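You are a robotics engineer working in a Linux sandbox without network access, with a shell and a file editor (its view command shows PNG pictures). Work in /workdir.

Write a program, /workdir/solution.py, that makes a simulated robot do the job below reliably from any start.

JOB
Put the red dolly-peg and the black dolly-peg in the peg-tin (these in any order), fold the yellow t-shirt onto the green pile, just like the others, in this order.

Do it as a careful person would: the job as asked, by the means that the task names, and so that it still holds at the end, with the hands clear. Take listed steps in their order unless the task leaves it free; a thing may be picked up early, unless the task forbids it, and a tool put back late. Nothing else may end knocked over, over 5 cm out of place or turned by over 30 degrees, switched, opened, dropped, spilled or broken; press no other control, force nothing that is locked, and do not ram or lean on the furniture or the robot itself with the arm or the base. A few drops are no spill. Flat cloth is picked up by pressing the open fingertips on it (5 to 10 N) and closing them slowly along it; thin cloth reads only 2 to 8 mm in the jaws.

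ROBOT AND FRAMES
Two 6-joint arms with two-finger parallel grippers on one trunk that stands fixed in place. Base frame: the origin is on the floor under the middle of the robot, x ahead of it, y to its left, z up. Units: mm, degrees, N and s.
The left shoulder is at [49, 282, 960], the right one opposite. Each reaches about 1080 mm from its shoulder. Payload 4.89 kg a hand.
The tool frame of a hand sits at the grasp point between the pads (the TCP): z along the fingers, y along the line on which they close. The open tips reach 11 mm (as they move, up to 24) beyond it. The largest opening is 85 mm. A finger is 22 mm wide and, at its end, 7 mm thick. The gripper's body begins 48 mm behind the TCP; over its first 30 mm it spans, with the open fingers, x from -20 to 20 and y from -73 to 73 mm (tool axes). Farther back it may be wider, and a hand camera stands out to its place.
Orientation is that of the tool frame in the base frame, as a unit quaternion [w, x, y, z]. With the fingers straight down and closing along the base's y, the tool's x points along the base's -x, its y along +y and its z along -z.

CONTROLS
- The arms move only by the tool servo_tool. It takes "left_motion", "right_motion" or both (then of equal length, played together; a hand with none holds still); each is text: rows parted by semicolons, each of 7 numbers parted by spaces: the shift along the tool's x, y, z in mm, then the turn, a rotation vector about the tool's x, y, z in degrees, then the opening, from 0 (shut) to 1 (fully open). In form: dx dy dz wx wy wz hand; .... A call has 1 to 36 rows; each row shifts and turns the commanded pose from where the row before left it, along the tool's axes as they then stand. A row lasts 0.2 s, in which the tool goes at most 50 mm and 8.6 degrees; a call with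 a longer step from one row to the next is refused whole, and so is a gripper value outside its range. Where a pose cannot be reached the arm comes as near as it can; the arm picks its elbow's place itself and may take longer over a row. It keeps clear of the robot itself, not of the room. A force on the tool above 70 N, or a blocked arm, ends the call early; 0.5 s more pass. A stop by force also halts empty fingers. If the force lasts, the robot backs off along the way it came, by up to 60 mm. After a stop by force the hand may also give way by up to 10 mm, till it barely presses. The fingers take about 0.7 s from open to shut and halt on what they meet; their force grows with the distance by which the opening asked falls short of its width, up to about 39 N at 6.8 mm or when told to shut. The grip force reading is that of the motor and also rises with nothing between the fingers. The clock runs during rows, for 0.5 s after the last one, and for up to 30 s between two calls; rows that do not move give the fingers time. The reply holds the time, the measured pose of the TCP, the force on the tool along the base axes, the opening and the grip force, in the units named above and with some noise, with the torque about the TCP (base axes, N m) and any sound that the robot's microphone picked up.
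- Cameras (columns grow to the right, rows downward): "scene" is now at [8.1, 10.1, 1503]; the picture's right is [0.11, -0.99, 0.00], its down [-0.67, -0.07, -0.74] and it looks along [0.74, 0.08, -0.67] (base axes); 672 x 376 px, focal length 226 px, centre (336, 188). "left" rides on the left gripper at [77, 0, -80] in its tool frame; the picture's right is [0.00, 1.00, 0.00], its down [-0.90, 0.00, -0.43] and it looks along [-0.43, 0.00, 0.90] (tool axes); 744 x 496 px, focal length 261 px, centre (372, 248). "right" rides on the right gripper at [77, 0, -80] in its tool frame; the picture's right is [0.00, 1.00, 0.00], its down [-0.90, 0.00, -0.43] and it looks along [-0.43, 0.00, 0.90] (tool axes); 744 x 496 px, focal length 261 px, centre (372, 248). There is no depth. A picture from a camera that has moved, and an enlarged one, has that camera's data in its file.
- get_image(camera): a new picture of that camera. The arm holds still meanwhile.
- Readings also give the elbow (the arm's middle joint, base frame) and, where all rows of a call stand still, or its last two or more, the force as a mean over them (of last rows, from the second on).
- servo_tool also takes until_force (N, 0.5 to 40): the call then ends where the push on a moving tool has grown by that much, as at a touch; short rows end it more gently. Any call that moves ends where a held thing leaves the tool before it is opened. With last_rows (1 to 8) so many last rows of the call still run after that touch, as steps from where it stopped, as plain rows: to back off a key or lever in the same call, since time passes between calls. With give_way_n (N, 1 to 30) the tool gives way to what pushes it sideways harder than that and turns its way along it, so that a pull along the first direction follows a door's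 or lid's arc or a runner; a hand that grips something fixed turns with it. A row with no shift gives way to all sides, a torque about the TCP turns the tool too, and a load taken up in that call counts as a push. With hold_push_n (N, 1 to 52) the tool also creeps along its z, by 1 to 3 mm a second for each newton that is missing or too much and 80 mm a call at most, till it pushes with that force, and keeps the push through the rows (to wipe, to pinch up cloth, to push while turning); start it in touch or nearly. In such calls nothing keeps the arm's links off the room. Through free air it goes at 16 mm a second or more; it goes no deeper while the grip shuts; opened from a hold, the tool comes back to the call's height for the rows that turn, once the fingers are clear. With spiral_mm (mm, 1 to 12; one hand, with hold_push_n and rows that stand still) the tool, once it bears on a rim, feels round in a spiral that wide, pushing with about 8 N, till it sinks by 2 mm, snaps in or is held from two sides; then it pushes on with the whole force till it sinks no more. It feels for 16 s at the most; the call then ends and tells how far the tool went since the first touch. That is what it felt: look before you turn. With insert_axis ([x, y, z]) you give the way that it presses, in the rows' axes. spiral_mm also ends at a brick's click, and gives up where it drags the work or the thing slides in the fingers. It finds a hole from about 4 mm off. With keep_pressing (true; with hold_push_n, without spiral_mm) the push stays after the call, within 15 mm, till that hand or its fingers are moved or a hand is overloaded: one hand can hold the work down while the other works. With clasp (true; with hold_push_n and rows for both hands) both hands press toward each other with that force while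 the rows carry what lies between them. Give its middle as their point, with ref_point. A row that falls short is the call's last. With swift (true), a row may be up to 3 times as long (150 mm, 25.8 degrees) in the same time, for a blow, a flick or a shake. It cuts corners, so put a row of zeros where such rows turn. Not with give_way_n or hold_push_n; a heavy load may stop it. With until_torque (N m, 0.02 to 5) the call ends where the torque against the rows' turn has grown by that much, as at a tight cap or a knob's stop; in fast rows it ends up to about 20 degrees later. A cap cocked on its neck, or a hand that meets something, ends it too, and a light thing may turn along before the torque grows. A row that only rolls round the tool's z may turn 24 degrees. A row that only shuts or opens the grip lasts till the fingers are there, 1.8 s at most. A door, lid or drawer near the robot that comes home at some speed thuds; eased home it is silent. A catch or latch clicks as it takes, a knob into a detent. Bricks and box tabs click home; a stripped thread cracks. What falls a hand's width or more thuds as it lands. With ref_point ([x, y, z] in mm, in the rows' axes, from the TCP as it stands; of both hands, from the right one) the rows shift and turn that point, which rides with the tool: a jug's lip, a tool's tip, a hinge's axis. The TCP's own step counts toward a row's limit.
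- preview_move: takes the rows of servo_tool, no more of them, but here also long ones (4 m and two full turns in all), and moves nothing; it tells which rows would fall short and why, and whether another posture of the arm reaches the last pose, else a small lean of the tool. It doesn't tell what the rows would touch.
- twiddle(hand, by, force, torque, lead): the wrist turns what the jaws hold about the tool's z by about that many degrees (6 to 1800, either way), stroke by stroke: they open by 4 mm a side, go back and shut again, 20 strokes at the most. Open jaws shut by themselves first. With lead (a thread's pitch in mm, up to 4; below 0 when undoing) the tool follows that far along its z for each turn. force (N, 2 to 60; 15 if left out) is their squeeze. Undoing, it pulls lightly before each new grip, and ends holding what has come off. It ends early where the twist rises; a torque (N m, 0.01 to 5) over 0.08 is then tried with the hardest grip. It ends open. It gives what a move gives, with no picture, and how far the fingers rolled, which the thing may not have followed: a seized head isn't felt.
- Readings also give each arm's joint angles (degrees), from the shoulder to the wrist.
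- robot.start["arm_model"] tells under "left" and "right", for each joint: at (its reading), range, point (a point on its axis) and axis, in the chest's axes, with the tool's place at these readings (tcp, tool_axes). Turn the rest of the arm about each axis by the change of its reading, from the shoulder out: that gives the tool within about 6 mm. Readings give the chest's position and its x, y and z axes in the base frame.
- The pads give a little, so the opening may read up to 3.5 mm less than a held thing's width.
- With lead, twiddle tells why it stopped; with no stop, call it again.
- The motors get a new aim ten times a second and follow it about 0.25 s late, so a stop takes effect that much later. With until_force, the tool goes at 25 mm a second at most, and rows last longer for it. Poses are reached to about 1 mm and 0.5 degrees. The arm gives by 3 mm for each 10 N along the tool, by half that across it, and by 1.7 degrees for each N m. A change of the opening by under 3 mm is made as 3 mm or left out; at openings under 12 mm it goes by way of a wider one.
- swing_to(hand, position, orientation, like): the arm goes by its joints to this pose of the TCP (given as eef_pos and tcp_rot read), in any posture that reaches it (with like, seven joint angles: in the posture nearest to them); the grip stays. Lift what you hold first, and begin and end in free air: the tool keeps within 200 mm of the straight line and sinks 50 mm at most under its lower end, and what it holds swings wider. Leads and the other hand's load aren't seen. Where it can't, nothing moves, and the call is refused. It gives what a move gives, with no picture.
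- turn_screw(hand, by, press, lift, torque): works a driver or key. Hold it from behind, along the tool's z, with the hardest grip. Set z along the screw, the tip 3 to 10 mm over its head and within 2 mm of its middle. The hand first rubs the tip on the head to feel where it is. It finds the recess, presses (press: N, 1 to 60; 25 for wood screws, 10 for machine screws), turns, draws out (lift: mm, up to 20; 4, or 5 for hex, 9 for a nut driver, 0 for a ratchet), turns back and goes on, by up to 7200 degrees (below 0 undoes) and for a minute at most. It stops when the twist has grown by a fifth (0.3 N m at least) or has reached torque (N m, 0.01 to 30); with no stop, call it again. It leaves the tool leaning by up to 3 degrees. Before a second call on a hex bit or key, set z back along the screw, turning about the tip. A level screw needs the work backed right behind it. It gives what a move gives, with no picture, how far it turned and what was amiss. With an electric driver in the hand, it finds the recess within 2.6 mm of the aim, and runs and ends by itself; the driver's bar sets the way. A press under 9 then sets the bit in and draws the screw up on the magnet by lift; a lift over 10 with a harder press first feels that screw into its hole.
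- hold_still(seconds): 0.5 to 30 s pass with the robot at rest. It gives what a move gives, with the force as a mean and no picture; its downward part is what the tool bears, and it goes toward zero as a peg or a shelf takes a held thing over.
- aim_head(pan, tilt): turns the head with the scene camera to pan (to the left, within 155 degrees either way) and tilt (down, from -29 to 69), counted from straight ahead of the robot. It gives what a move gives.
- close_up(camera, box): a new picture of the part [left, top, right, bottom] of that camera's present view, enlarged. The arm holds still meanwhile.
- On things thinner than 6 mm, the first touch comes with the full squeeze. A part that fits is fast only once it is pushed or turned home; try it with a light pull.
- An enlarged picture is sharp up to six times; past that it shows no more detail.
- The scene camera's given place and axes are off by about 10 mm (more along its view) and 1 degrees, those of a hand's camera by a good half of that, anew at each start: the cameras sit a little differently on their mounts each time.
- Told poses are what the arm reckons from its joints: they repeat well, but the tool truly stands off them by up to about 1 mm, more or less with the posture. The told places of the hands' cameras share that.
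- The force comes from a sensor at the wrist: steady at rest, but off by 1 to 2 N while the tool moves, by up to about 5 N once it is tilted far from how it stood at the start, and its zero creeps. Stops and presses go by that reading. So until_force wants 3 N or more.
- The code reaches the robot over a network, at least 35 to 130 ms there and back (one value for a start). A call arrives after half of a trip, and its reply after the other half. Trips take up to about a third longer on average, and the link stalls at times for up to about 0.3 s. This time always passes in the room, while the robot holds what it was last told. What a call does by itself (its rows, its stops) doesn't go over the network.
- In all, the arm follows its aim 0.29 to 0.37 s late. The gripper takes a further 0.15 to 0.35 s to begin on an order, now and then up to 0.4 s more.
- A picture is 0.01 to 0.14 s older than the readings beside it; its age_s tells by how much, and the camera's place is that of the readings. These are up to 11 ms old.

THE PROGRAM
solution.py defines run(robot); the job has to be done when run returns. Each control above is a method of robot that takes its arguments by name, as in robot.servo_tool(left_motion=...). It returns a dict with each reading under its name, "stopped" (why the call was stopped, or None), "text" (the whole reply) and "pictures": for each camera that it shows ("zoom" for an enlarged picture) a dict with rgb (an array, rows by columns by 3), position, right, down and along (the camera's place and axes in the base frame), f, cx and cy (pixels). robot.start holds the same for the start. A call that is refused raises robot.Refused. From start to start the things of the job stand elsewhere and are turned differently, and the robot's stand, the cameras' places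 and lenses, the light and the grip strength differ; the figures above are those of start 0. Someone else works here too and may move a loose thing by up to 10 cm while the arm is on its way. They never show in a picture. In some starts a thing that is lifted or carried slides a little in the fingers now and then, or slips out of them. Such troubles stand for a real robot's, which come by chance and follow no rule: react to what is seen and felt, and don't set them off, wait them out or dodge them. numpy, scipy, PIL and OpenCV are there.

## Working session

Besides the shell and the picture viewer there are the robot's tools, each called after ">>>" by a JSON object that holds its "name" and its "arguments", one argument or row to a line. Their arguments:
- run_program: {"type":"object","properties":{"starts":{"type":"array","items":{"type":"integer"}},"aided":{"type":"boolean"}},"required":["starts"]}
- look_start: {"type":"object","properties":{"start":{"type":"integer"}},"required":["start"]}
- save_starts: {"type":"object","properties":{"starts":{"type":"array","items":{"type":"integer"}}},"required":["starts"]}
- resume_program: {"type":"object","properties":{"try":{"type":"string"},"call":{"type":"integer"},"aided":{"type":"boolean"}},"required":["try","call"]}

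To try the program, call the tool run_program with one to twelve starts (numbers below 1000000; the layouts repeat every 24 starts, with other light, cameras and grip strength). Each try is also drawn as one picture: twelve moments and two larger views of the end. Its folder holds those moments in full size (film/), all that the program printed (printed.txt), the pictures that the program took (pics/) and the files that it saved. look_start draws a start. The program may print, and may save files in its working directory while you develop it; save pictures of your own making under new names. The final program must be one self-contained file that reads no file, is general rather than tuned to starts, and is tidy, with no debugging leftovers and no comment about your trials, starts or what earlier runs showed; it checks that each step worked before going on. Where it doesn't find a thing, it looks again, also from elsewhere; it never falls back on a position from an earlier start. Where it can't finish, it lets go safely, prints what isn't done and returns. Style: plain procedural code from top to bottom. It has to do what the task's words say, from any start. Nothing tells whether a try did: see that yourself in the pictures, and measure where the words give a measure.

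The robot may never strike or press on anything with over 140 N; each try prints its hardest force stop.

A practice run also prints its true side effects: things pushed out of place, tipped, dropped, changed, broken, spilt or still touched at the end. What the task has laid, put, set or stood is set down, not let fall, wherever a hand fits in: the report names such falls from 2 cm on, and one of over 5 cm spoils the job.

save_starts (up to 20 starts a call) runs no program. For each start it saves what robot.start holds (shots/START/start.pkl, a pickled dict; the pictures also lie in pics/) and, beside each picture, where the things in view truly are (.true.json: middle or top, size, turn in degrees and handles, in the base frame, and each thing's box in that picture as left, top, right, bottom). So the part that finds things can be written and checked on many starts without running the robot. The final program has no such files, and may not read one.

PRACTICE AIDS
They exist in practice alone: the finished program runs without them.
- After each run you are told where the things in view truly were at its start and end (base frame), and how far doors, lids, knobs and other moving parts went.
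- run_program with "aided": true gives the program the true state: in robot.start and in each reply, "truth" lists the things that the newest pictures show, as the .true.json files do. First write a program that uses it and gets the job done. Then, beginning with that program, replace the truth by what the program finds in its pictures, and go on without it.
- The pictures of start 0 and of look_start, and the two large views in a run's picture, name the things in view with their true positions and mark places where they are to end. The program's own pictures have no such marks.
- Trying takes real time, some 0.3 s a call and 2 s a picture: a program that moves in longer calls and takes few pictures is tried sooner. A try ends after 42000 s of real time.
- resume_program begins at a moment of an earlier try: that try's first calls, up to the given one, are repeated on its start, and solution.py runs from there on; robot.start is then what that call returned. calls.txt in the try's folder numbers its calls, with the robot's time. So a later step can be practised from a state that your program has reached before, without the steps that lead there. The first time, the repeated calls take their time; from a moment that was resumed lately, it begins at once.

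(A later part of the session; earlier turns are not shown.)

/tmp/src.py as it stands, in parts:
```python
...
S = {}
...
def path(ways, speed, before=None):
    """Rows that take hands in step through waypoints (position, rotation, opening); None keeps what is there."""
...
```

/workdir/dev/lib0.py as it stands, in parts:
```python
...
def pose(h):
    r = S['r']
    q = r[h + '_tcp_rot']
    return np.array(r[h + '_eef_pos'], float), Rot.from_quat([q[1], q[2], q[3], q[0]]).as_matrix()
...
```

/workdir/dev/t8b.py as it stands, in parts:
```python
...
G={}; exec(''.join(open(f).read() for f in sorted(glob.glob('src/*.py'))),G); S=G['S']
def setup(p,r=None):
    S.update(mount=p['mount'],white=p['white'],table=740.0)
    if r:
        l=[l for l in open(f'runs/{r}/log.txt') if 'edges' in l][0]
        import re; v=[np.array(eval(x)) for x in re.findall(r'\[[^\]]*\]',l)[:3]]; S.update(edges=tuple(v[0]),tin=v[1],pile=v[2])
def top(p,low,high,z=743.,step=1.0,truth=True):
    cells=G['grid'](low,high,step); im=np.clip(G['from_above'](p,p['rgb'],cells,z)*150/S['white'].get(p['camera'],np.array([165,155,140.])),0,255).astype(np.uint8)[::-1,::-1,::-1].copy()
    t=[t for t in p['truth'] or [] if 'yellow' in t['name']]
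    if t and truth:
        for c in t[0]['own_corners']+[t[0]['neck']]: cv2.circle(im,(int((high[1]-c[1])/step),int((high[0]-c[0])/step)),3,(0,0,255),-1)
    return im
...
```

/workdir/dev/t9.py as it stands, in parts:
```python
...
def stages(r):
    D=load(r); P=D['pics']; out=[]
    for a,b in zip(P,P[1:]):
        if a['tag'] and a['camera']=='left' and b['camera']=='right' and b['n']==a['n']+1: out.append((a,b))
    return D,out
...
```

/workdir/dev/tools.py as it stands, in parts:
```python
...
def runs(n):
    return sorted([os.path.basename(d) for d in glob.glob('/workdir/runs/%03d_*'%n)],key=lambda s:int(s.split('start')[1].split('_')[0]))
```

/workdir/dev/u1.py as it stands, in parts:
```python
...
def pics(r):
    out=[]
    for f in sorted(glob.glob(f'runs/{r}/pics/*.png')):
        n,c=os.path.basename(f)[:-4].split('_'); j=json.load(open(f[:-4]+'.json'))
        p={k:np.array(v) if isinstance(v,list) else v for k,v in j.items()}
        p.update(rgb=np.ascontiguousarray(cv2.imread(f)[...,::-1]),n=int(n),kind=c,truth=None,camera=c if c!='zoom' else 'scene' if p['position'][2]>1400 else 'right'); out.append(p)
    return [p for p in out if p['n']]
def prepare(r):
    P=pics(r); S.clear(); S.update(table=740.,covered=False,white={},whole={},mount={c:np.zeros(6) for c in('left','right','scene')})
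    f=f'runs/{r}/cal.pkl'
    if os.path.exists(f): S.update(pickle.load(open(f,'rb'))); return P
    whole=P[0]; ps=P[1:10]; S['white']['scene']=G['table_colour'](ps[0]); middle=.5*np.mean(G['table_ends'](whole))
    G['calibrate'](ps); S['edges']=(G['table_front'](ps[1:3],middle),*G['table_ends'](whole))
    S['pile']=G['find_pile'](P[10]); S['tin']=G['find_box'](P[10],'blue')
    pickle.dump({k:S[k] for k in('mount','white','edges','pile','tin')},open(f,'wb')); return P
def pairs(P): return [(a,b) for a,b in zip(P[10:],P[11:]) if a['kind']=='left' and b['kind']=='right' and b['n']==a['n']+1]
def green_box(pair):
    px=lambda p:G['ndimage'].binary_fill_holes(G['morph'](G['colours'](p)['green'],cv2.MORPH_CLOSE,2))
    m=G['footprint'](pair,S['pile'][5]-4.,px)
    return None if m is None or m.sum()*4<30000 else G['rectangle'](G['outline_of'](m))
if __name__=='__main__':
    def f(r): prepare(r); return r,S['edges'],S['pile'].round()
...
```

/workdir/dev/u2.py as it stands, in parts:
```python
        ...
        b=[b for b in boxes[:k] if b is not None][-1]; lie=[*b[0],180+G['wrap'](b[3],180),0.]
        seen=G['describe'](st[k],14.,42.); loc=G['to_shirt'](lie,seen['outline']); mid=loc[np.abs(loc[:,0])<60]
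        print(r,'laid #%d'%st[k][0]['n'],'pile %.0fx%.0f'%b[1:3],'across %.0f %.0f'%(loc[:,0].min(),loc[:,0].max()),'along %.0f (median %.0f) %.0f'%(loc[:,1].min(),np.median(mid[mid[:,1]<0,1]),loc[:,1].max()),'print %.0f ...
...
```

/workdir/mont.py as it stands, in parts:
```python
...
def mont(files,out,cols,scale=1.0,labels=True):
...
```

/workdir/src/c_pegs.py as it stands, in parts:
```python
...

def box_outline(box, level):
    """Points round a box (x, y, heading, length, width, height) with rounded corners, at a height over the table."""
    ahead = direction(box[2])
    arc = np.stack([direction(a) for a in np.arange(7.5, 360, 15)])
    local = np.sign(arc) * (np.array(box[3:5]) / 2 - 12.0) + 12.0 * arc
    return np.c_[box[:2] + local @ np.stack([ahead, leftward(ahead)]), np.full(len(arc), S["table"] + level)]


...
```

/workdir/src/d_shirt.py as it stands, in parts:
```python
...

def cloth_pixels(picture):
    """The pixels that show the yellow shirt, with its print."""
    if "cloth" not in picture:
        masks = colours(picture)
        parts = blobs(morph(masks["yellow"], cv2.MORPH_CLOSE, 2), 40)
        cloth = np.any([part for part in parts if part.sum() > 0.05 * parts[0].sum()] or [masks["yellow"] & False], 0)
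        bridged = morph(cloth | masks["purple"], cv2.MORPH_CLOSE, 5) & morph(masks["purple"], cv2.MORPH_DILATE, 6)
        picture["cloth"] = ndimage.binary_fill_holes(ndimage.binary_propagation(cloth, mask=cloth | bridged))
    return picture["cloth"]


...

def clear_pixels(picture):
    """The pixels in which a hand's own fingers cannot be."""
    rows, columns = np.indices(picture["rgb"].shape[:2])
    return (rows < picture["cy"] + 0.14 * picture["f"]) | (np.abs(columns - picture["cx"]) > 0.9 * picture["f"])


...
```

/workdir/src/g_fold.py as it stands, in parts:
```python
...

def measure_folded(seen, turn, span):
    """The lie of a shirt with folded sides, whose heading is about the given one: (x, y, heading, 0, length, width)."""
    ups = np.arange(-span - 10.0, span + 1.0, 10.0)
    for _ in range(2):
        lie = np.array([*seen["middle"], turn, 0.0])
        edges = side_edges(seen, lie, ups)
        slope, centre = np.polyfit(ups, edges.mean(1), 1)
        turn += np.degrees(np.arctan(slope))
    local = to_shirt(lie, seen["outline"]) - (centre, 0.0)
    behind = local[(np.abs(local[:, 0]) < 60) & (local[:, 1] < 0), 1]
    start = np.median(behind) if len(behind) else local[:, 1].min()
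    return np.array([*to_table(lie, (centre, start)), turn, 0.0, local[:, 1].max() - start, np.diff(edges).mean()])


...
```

View /workdir/v/a.png

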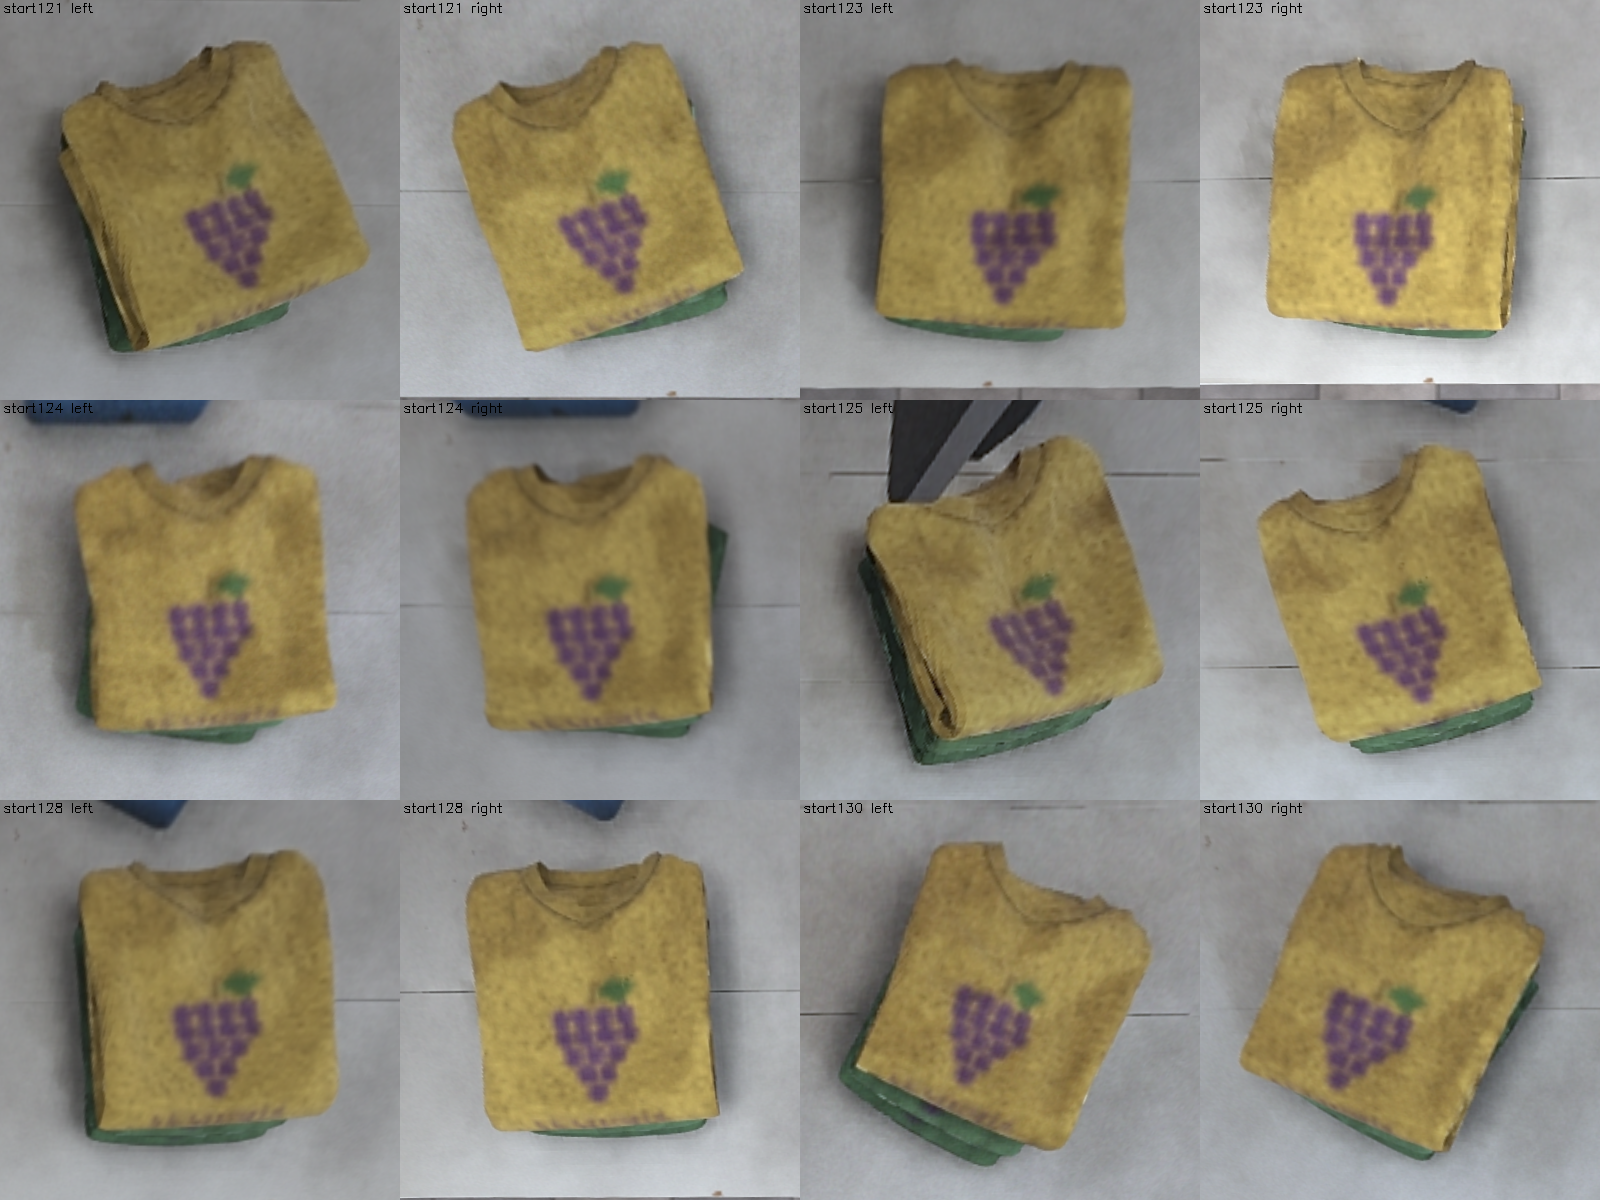

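View /workdir/v/b.png

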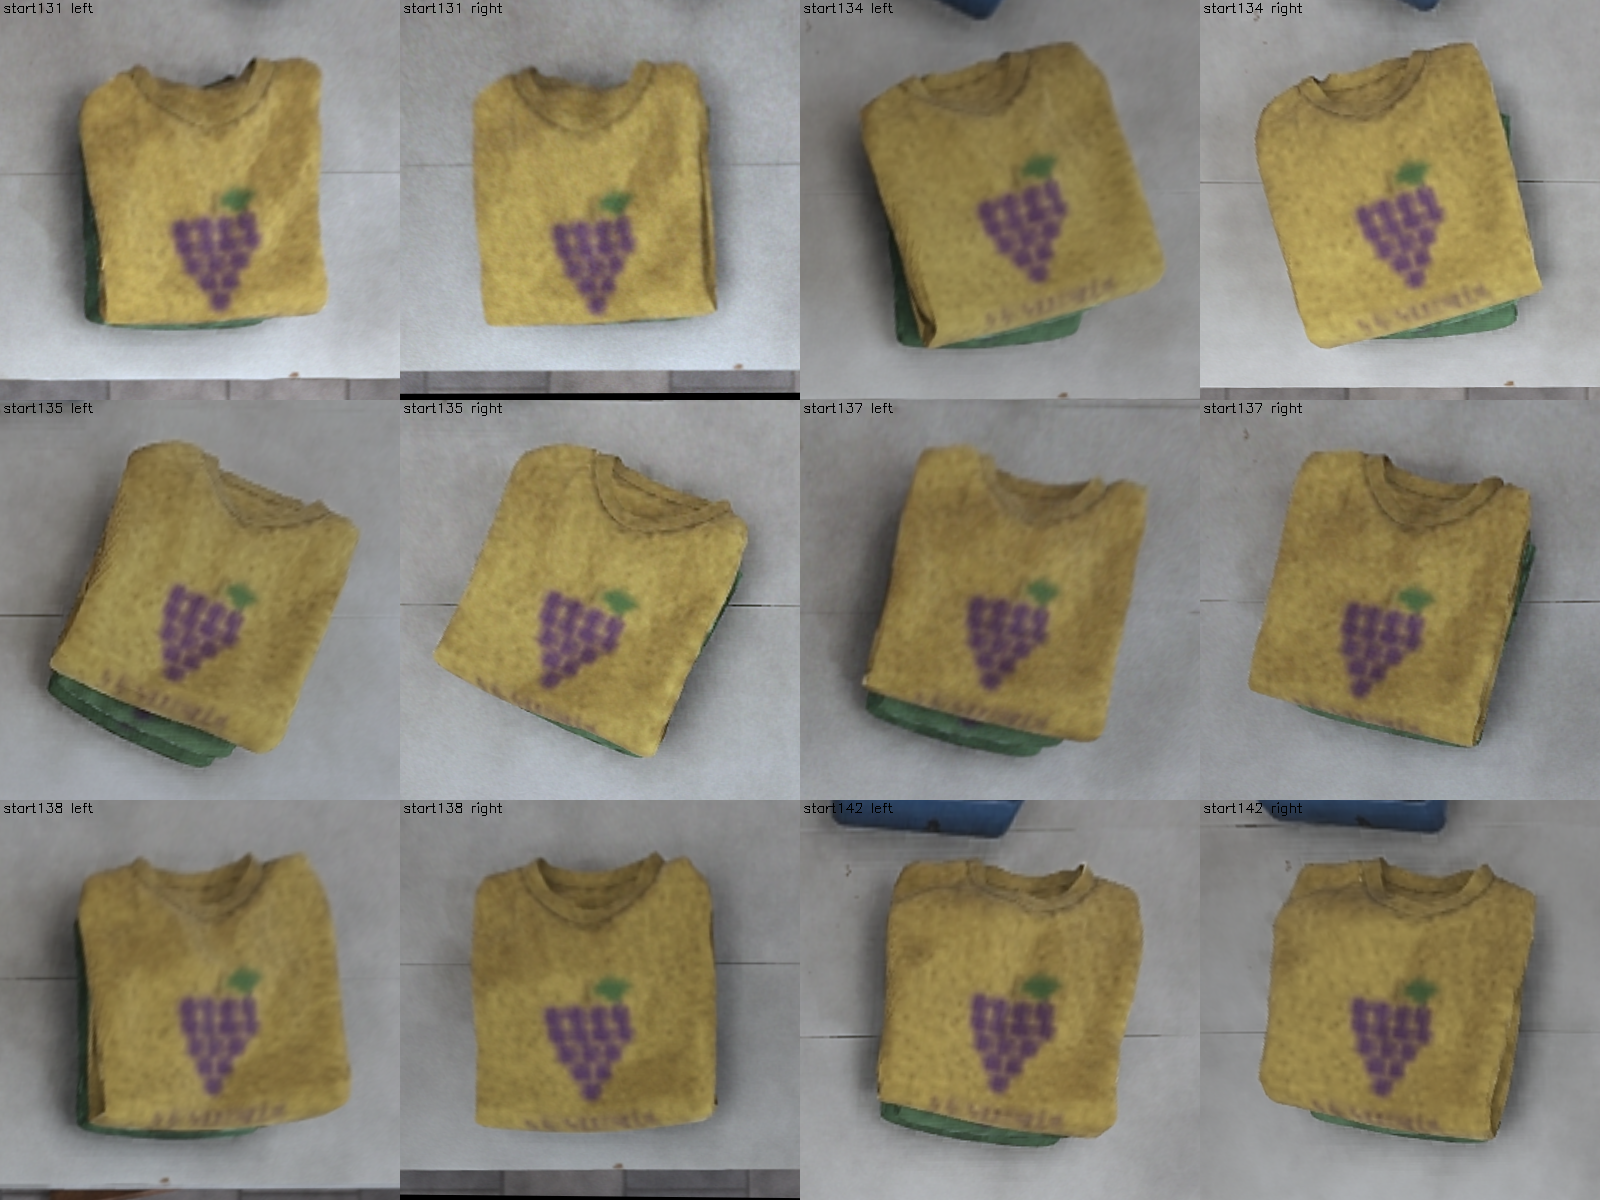

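```bash
cd /workdir && cat > dev/u3.py <<'E'
from u1 import *
r=sys.argv[1]; lo,hi=int(sys.argv[2]),int(sys.argv[3]); P=prepare(r); ims=[]
for a,b in pairs(P):
    if lo<=a['n']<=hi:
        c=np.array([760.,(a['position'][1]+b['position'][1])/2])
        for p in (a,b):
            im=top(p,c-200,c+199.99,z=786.,step=1.25,truth=False); cv2.putText(im,'#%d'%p['n'],(3,12),0,.45,(0,0,0)); ims.append(im)
mont(ims,'v/a.png',4)
E
python3 dev/u3.py 018_start131 205 240
cat > dev/u4.py <<'E'
from u1 import *
from scipy.optimize import minimize
# fit the two green shirts to the green that shows in the last pair of pictures; compare the yellow outline with them
def silhouette(p,pose,z0,z1,k=3):
    box=np.array([*pose,SZ[0],SZ[1],0.]); pts=G['project'](p,np.concatenate([G['box_outline'](box,z) for z in (z0,z1)]))
    return cv2.convexHull(pts.astype(np.float32))[:,0]
def inside(h,px):
    e=np.roll(h,-1,0)-h; n=np.c_[-e[:,1],e[:,0]]; n/=np.linalg.norm(n,axis=1)[:,None]+1e-9
    if ((h.mean(0)-h)*n).sum()<0: n=-n
    return (px@n.T-(h*n).sum(1)).min(1)
SZ=(211.,176.)
def fit(pair,seen,turn):
    c=G['rectangle'](seen['outline'])[0]; data=[]
    for p in pair:
        m=G['colours'](p); y=G['morph'](G['cloth_pixels'](p),cv2.MORPH_DILATE,1); h=cv2.convexHull(G['project'](p,np.concatenate([G['box_outline'](np.array([*c,turn,290,260,0]),z) for z in(0,45)])).astype(np.float32))
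        roi=np.zeros(y.shape,np.uint8); cv2.fillConvexPoly(roi,h.astype(np.int32),1); use=(roi>0)&~y&G['clear_pixels'](p)&(m['green']|(m['light']>.33))
        data.append((p,np.argwhere(use)[:,::-1].astype(float),m['green'][use]))
    def cost(v):
        u,l=v[:3],v[:3]+v[3:]; t=0
        for p,px,g in data:
            d=np.maximum(inside(silhouette(p,u,24,39),px),inside(silhouette(p,l,4,18),px)); t+=np.abs(np.clip(d/1.5+.5,0,1)-g).sum()
        return t+.08*(v[3:]**2*(1,1,4)).sum()+.01*((v[:2]-c)**2).sum()
    best=min((minimize(cost,[*c,turn+d,0,0,0],method='Powell',options=dict(xtol=.1,ftol=1e-3)) for d in(-5,0,5)),key=lambda f:f.fun)
    return best.x
def report(seen,pose):
    loc=G['to_shirt']([*pose,0.],seen['outline']); mid=loc[np.abs(loc[:,0])<60]
    sides=[np.median(loc[(np.abs(loc[:,1])<75)&(s*loc[:,0]>0),0]) for s in(-1,1)]
    return 'sides %4.0f %3.0f (most %4.0f %3.0f) fold %4.0f (most %4.0f) collar %3.0f skew %2.0f'%(*sides,loc[:,0].min(),loc[:,0].max(),np.median(mid[mid[:,1]<0,1]),loc[:,1].min(),loc[:,1].max(),G['wrap'](G['measure_folded'](seen,pose[2],60.)[2]-pose[2]))
def one(r):
    if os.path.exists(f'runs/{r}/pics.pkl'):
        import t9; D,st=t9.stages(r); home=[s for s in st if s[0]['tag']=='home']
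        if not home: return ''
        pair=home[-1]; setup(pair[0],r); g=sorted([t for t in pair[0]['truth']+pair[1]['truth'] if 'folded' in t['name']],key=lambda t:-t['centre'][2])
    else: pair=pairs(prepare(r))[-1]; g=[t for t in [dict(centre=(743,-506,771),yaw=-90)] if r=='018_start138']
    seen=G['describe'](pair,14.,42.); turn=G['measure_folded'](seen,S['pile'][2],60.)[2]; v=fit(pair,seen,turn)
    out='%s upper: %s | lower %s'%(r,report(seen,v[:3]),v[3:].round())
    if g and g[0]['centre'][2]>765: out+='\n%s  true: %s'%(' '*len(r),report(seen,[*g[0]['centre'][:2],g[0]['yaw']+90]))
    return out
if __name__=='__main__':
    with mp.get_context('fork').Pool(2) as p:
        for x in p.map(one,[r for n in sys.argv[1:] for r in runs(int(n))],1):
            if x: print(x)
E
time python3 dev/u4.py 17 18
```

```text
017_start0 upper: sides  -91  86 (most  -95  90) fold  -97 (most -103) collar 111 skew  2 | lower [-4. -1.  0.]
            true: sides  -89  90 (most  -90  92) fold -100 (most -104) collar 106 skew  1
017_start7 upper: sides  -95  93 (most  -97  98) fold  -99 (most -108) collar 113 skew  1 | lower [-2.  1. -0.]
            true: sides  -92  96 (most  -94 101) fold  -99 (most -108) collar 114 skew  1
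017_start9 upper: sides -102  94 (most -109 101) fold  -99 (most -106) collar 108 skew  5 | lower [-6.  2.  5.]
            true: sides  -97  98 (most -102 103) fold  -97 (most -102) collar 109 skew  3
017_start12 upper: sides  -89  94 (most  -92  98) fold  -99 (most -101) collar 111 skew  3 | lower [-7. -3. -1.]
             true: sides  -95  89 (most  -97  93) fold  -97 (most  -99) collar 113 skew  2
017_start13 upper: sides  -95 105 (most -109 123) fold -109 (most -120) collar 127 skew -17 | lower [-3.  7. 11.]
             true: sides  -95  96 (most  -96  98) fold -105 (most -106) collar 108 skew  1
017_start16 upper: sides  -94 101 (most  -99 104) fold  -96 (most -105) collar 101 skew -1 | lower [-6. -9. -5.]
             true: sides  -94 102 (most  -98 106) fold  -91 (most -105) collar 109 skew  3
017_start19 upper: sides  -91  98 (most  -92 101) fold -105 (most -111) collar 107 skew  1 | lower [-0.  2. -2.]
             true: sides  -94  95 (most  -96 100) fold -100 (most -108) collar 111 skew  3
017_start21 upper: sides  -89 102 (most  -91 107) fold  -94 (most -102) collar 114 skew -2 | lower [-3. -2. -5.]
             true: sides  -94  97 (most  -96  99) fold  -93 (most -100) collar 110 skew  1
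017_start23 upper: sides  -89  99 (most  -90 104) fold  -97 (most -105) collar 116 skew -2 | lower [-7. -4. -3.]
             true: sides  -93  95 (most  -94  97) fold  -94 (most  -99) collar 117 skew  0
018_start121 upper: sides -102  93 (most -109  99) fold -101 (most -111) collar 114 skew  8 | lower [ -1. -10.   0.]
018_start123 upper: sides -105  94 (most -106  95) fold -106 (most -108) collar 108 skew  0 | lower [-8. -3. -4.]
018_start124 upper: sides  -96  96 (most -107 111) fold  -99 (most -114) collar 120 skew 11 | lower [ 0. -4.  0.]
018_start125 upper: sides  -88  99 (most  -92 101) fold -103 (most -105) collar 111 skew -1 | lower [-4. -3. -2.]
018_start128 upper: sides  -95  95 (most -100 100) fold -101 (most -110) collar 112 skew  2 | lower [-9. -3.  1.]
018_start130 upper: sides  -98  88 (most -104 102) fold  -93 (most -107) collar 113 skew  7 | lower [-4.  3. -0.]
018_start131 upper: sides  -93  96 (most  -95  99) fold -104 (most -106) collar 106 skew  1 | lower [ 1. -2. -1.]
018_start134 upper: sides -103 101 (most -114 108) fold -106 (most -114) collar 120 skew 10 | lower [-5. -8. -0.]
018_start135 upper: sides  -98  95 (most -104 106) fold  -98 (most -107) collar 109 skew  4 | lower [-3.  1.  1.]
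018_start137 upper: sides  -97  95 (most  -99  99) fold  -99 (most -107) collar 111 skew  2 | lower [-2. -1. -1.]
018_start138 upper: sides  -95 101 (most  -97 103) fold -110 (most -114) collar 108 skew  1 | lower [-2. -2. -0.]
              true: sides -100  96 (most -102  99) fold -109 (most -114) collar 109 skew  1
018_start142 upper: sides -101  98 (most -103 104) fold -105 (most -112) collar 107 skew  2 | lower [-7. -1.  1.]
real	1m26.803s
user	2m48.673s
sys	0m1.829s
```

View /workdir/v/a.png

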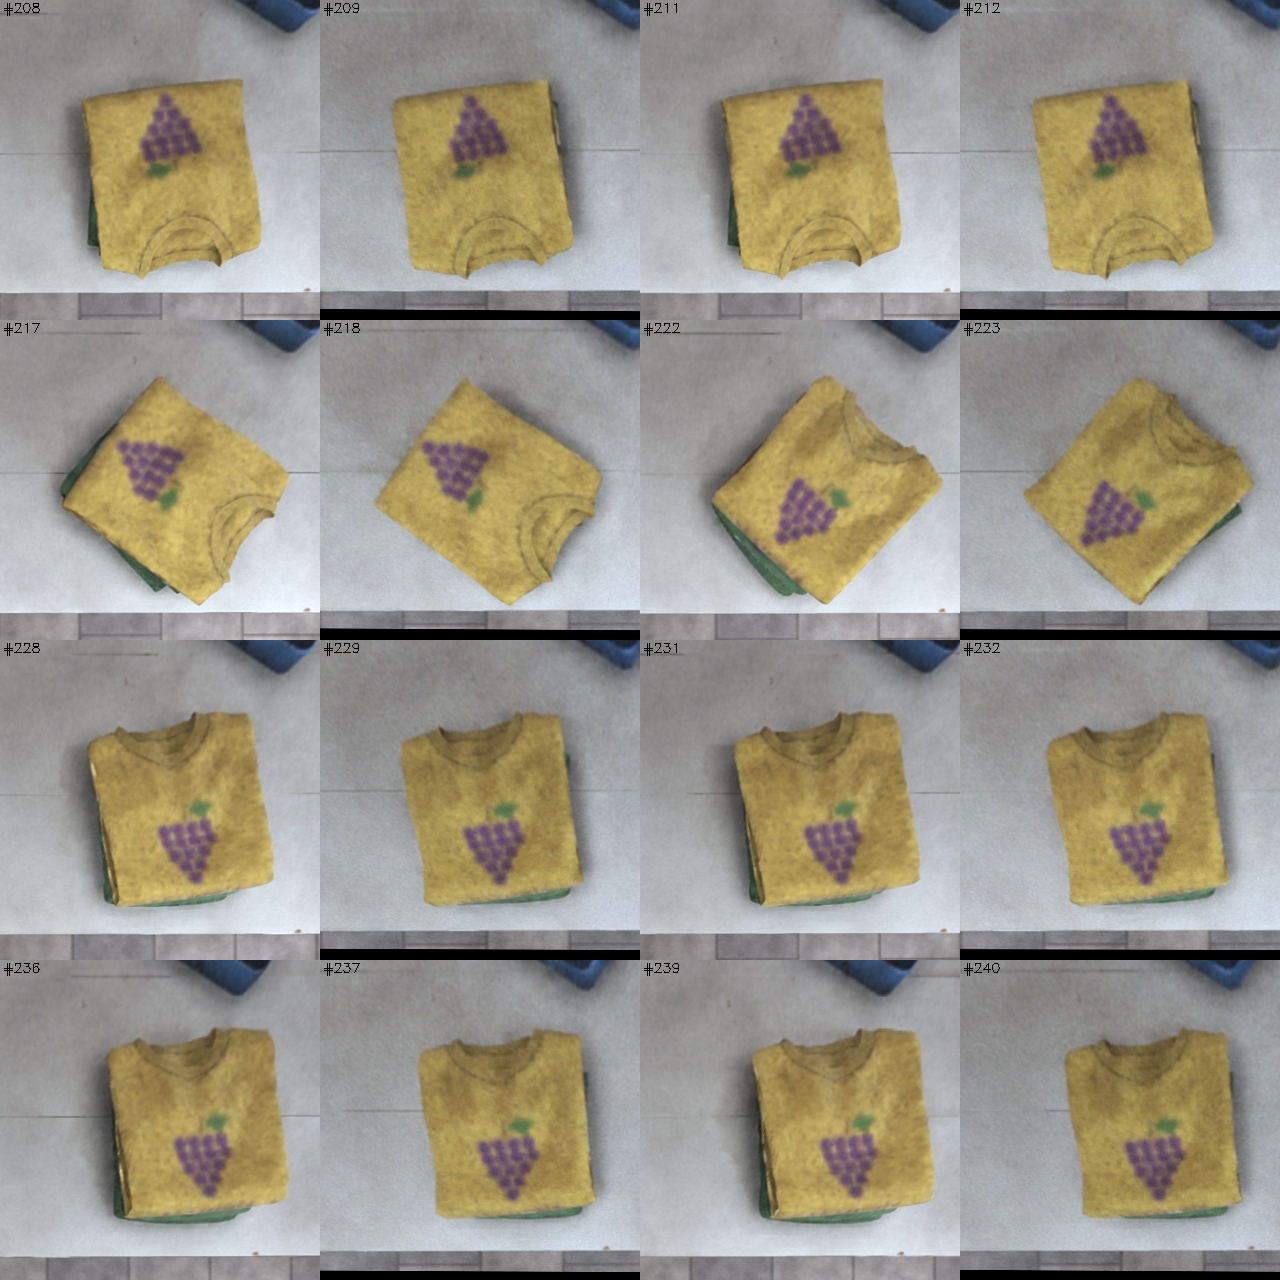

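```bash
cd /workdir && cat > dev/u5.py <<'E'
from u1 import *
# replay look_at_pile and lies_neatly on the recorded pictures, from each laying on
LAID={121:[197],123:[225],124:[208],125:[191],128:[197],130:[212],131:[208,423],134:[208],135:[194],137:[199],138:[200],142:[210]}
def one(r):
    P=prepare(r); st=pairs(P); home=S['pile'].copy(); out=[]
    G['say']=lambda *a:a[0]=='neat' and out.append('   #%d %s %s size %s'%(cur[0][0]['n'],a[1].tolist(),a[2].tolist(),S['pile'][3:5].round()))
    G['LOG']=dict(truth=None); cur=[None]; G['look_down']=lambda m:cur[0]
    for n in LAID[int(r.split('start')[1])]:
        k=[i for i,s in enumerate(st) if s[0]['n']==n][0]; j=max(i for i in range(k) if green_box(st[i]) is not None)
        b=green_box(st[j]); S['covered']=False; S['pile']=np.array([*b[0],180,214,178,home[5]]); cur[0]=st[j]; G['look_at_pile']()
        S['covered']=True; cur[0]=st[k]; G['lies_neatly'](1.)
        last=[i for i,s in enumerate(st) if s[0]['n']==239][0] if n==208 and '131' in r else len(st)-1
        for i in range(k+1,last):
            cur[0]=st[i]; seen=G['describe'](st[i],14.,42.); c=seen['outline'].mean(0); S['pile'][2]=G['heading'](c-seen['print'].mean(0)) if i>k+1 else S['pile'][2]; G['look_at_pile']()
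        out.append('      offset %s %.1f, off home %s'%(S['offset'][0].round(),S['offset'][1],np.r_[S['pile'][:2]-home[:2],G['wrap'](S['pile'][2]-home[2])].round()))
        cur[0]=st[last]; G['lies_neatly'](1.4)
    return r+'\n'+'\n'.join(out)
if __name__=='__main__':
    with mp.get_context('fork').Pool(2) as p: print(*p.map(one,runs(18),1),sep='\n')
E
python3 dev/u5.py
```

```text
018_start121
   #197 [[3.0, -2.0], [5.0, 3.0]] [38.0, 8.0, 38.0, 78.0] size [216. 182.]
      offset [-1. -6.] 3.0, off home [-5.  5.  1.]
   #228 [[-0.0, -12.0], [10.0, 4.0]] [77.0, 62.0, 46.0, 73.0] size [216. 182.]
018_start123
   #225 [[3.0, 2.0], [6.0, -7.0]] [49.0, 35.0, 41.0, 68.0] size [215. 184.]
      offset [ 1. -3.] 1.1, off home [-13. -10.   2.]
   #250 [[5.0, -10.0], [1.0, -2.0]] [41.0, 49.0, 55.0, 68.0] size [215. 184.]
018_start124
   #208 [[4.0, 2.0], [-13.0, -7.0]] [30.0, 66.0, 42.0, 68.0] size [216. 202.]
      offset [-1. -2.] 3.1, off home [-5. -5. -2.]
   #239 [[2.0, -7.0], [-8.0, 3.0]] [23.0, 41.0, 29.0, 68.0] size [216. 202.]
018_start125
   #191 [[0.0, -3.0], [-3.0, -5.0]] [4.0, 24.0, 36.0, 78.0] size [214. 184.]
      offset [-2. -5.] 1.4, off home [-5.  5. -2.]
   #222 [[-4.0, -10.0], [3.0, 1.0]] [25.0, 49.0, 41.0, 78.0] size [214. 184.]
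018_start128
   #197 [[3.0, 5.0], [1.0, -10.0]] [42.0, 49.0, 20.0, 68.0] size [213. 182.]
      offset [-1.  3.] 2.1, off home [-6.  2. -1.]
   #228 [[3.0, 0.0], [7.0, -4.0]] [51.0, 21.0, 43.0, 68.0] size [213. 182.]
018_start130
   #212 [[6.0, 3.0], [7.0, -2.0]] [52.0, 8.0, 60.0, 73.0] size [215. 183.]
      offset [-4.  1.] 5.2, off home [ 3. -1. -1.]
   #249 [[3.0, -4.0], [17.0, 1.0]] [133.0, 20.0, 92.0, 73.0] size [215. 183.]
018_start131
   #208 [[4.0, 6.0], [-6.0, -8.0]] [43.0, 40.0, 11.0, 73.0] size [214. 193.]
      offset [-2.  2.] 3.9, off home [-3. -0. -0.]
   #239 [[-2.0, -3.0], [5.0, -3.0]] [39.0, 16.0, 28.0, 73.0] size [214. 193.]
   #423 [[0.0, -9.0], [-9.0, -5.0]] [2.0, 47.0, 63.0, 78.0] size [214. 191.]
      offset [-0. -6.] 0.8, off home [-0. -2.  0.]
   #453 [[-4.0, -17.0], [-3.0, 2.0]] [15.0, 85.0, 68.0, 73.0] size [214. 191.]
018_start134
   #208 [[6.0, 8.0], [-1.0, -3.0]] [65.0, 14.0, 26.0, 73.0] size [214. 188.]
      offset [ 0. -0.] 1.5, off home [3. 0. 0.]
   #239 [[9.0, -3.0], [7.0, 2.0]] [68.0, 13.0, 70.0, 73.0] size [214. 188.]
018_start135
   #194 [[7.0, 6.0], [1.0, -7.0]] [56.0, 36.0, 38.0, 73.0] size [213. 184.]
      offset [1. 3.] 1.9, off home [-1. -9. -9.]
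   #230 [[7.0, -9.0], [8.0, -2.0]] [59.0, 43.0, 67.0, 73.0] size [213. 184.]
018_start137
   #199 [[4.0, 4.0], [-7.0, -7.0]] [32.0, 35.0, 15.0, 73.0] size [213. 188.]
      offset [5. 3.] -2.1, off home [-14.  -2.   1.]
   #231 [[10.0, -4.0], [-10.0, -5.0]] [77.0, 49.0, 38.0, 73.0] size [213. 188.]
018_start138
   #200 [[5.0, 2.0], [-2.0, 1.0]] [36.0, 12.0, 11.0, 78.0] size [214. 188.]
      offset [ 0. -3.] 1.9, off home [-3.  0. -2.]
   #231 [[1.0, -10.0], [1.0, 7.0]] [54.0, 50.0, 13.0, 78.0] size [214. 188.]
018_start142
   #210 [[10.0, 8.0], [3.0, -8.0]] [79.0, 39.0, 59.0, 78.0] size [215. 186.]
      offset [7. 7.] -2.5, off home [-12. -13.   1.]
   #247 [[10.0, -4.0], [1.0, -6.0]] [76.0, 31.0, 50.0, 78.0] size [215. 186.]
```

```bash
cd /workdir && ls runs/018_start131/pics | grep png | awk -F_ '$1>=195 && $1<=275' | tr '\n' ' '; echo; ls runs/018_start131/pics | grep png | awk -F_ '$1>=405' | tr '\n' ' '; echo; wc -c runs/018_start131/printed.txt; awk '$2>340 && $2<450' runs/018_start131/calls.txt | sed 's/ s servo_tool/ m/; s/ s get_image/ I/; s/ s close_up/ Z/' | tr '\n' ';'; python3 dev/u3.py 018_start131 241 300
```

```text
195_left.png 196_right.png 198_left.png 199_right.png 205_zoom.png 208_left.png 209_right.png 211_left.png 212_right.png 217_left.png 218_right.png 222_left.png 223_right.png 228_left.png 229_right.png 231_left.png 232_right.png 236_left.png 237_right.png 239_left.png 240_right.png 243_zoom.png 245_left.png 246_right.png 257_zoom.png 259_left.png 260_right.png 270_left.png 271_right.png 
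405_left.png 406_right.png 410_left.png 411_right.png 413_left.png 414_right.png 420_zoom.png 423_left.png 424_right.png 426_left.png 427_right.png 431_left.png 432_right.png 437_left.png 438_right.png 442_left.png 443_right.png 445_left.png 446_right.png 450_left.png 451_right.png 453_left.png 454_right.png 
0 runs/018_start131/printed.txt
170 340.7 m;171 343.6 m;172 343.7 Z;173 350.6 m;174 353.5 m;175 353.6 I;176 353.7 I;177 354.9 m;178 355.0 I;179 355.0 I;180 358.6 m;181 362.5 m;182 365.4 m;183 365.5 I;184 365.6 I;185 369.2 m;186 374.1 m;187 377.0 m;188 377.1 I;189 377.1 I;190 380.2 m;191 384.3 m;192 386.6 m;193 386.7 I;194 386.7 I;195 388.0 m;196 388.0 I;197 388.1 I;198 392.1 m;199 396.6 m;200 399.8 m;201 399.9 I;202 400.0 I;203 401.9 m;204 402.0 I;205 402.1 I;206 405.4 m;207 405.5 Z;208 409.3 m;209 409.4 I;210 409.5 I;211 413.6 m;212 417.6 m;213 420.9 m;214 423.6 m;215 425.0 m;216 427.0 m;217 434.1 m;218 435.7 m;219 439.3 m;220 439.3 Z;221 442.6 m;222 442.6 I;223 442.7 I;224 445.1 m;225 449.5 m;
```

```bash
cd /workdir && sed -i 's/j=max(i for i in range(k) if green_box(st\[i\]) is not None)/j=max(i for i in range(k-5,k) if green_box(st[i]) is not None and abs(green_box(st[i])[0][1]-(st[i][0]["position"][1]+st[i][1]["position"][1])\/2)<70)/' dev/u5.py && python3 dev/u5.py | paste - - - - | sed 's/\.0//g; s/  */ /g; s/018_start//' | cut -c1-230
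```

```text
121	 #197 [[2, -1], [7, 4]] [50, 4, 39, 78] size [213. 180.]	 offset [-3. -7.] 2.7, off home [-5. 6. 1.]	 #228 [[-1, -12], [12, 5]] [90, 58, 47, 73] size [213. 180.]
123	 #225 [[5, 0], [8, -3]] [60, 15, 59, 68] size [213. 178.]	 offset [ 1. -3.] -0.8, off home [-13. -11. 4.]	 #250 [[11, -12], [6, -1]] [87, 58, 77, 68] size [213. 178.]
124	 #208 [[4, 3], [3, -9]] [34, 46, 32, 68] size [215. 182.]	 offset [-7. -0.] 0.6, off home [-7. 1. 1.]	 #239 [[3, -7], [5, -2]] [36, 36, 39, 68] size [215. 182.]
125	 #191 [[0, -4], [-0, -6]] [3, 30, 44, 78] size [214. 180.]	 offset [-3. -5.] 0.5, off home [-5. 6. -1.]	 #222 [[-4, -11], [5, -0]] [38, 53, 49, 78] size [214. 180.]
128	 #197 [[4, 4], [3, -9]] [34, 45, 32, 68] size [213. 179.]	 offset [-2. 2.] 1.9, off home [-5. 3. -1.]	 #228 [[3, -1], [9, -4]] [66, 18, 54, 68] size [213. 179.]
130	 #212 [[6, 2], [6, -4]] [45, 20, 52, 73] size [212. 179.]	 offset [-4. 1.] 2.5, off home [ 2. -0. 1.]	 #249 [[2, -5], [16, -1]] [122, 26, 83, 73] size [212. 179.]
131	 #208 [[3, 4], [8, -7]] [60, 35, 49, 73] size [213. 179.]	 offset [-9. 1.] 3, off home [-2. 8. 1.]	 #239 [[-3, -5], [19, -2]] [143, 24, 72, 73] size [213. 179.]
 #423 [[-1, -10], [5, -3]] [38, 51, 59, 78] size [213. 178.]	 offset [-7. -8.] -0.2, off home [2. 5. 1.]	 #453 [[-4, -19], [9, 4]] [66, 97, 69, 73] size [213. 178.]	134
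 #208 [[8, 7], [7, -3]] [58, 13, 68, 73] size [213. 178.]	 offset [-2. -1.] 0.8, off home [4. 3. 1.]	 #239 [[11, -4], [13, 2]] [101, 21, 107, 73] size [213. 178.]	135
 #194 [[8, 4], [6, -9]] [58, 47, 60, 73] size [215. 179.]	 offset [0. 3.] 0.9, off home [-0. -8. -8.]	 #230 [[7, -10], [10, -5]] [75, 52, 77, 73] size [215. 179.]	137
 #199 [[4, 3], [2, -8]] [27, 38, 24, 73] size [214. 179.]	 offset [0. 3.] -1.8, off home [-13. 3. 0.]	 #231 [[9, -5], [-1, -5]] [70, 26, 46, 73] size [214. 179.]	138
 #200 [[5, 0], [6, 1]] [50, -2, 51, 78] size [214. 179.]	 offset [-4. -4.] 1.6, off home [-2. 5. -1.]	 #231 [[2, -11], [10, 8]] [77, 57, 53, 78] size [214. 179.]	142
 #210 [[11, 7], [9, -6]] [83, 29, 88, 78] size [214. 179.]	 offset [4. 6.] -2.7, off home [-11. -11. 1.]	 #247 [[10, -4], [7, -4]] [81, 22, 80, 78] size [214. 179.]	
```

```bash
cd /workdir && cat > dev/u6.py <<'E'
from u1 import *
ims=[]
for r in sys.argv[1:]:
    P=prepare(r); st=pairs(P); seen=G['describe'](st[-1],14.,42.); c=G['rectangle'](seen['outline'])[0]
    for pair in (st[-4],st[-1]):
      c=G['rectangle'](G['describe'](pair,14.,42.)['outline'])[0]
      for p in pair:
        q=G['project'](p,np.array([*c,775.])); s=int(p['f']*175/np.linalg.norm(p['position']-[*c,775.])); x,y=q.astype(int)
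        im=cv2.resize(p['rgb'][max(y-s,0):y+s,max(x-s,0):x+s,::-1],(360,360),interpolation=cv2.INTER_CUBIC); im=np.clip(255*(im/255.)**.7,0,255).astype(np.uint8)
        cv2.putText(im,r[4:]+' #%d'%p['n'],(3,12),0,.45,(0,0,0)); ims.append(im)
mont(ims,'v/a.png',4)
E
python3 dev/u6.py 018_start121 018_start124 018_start130 018_start134
```

```text
(no output)
```

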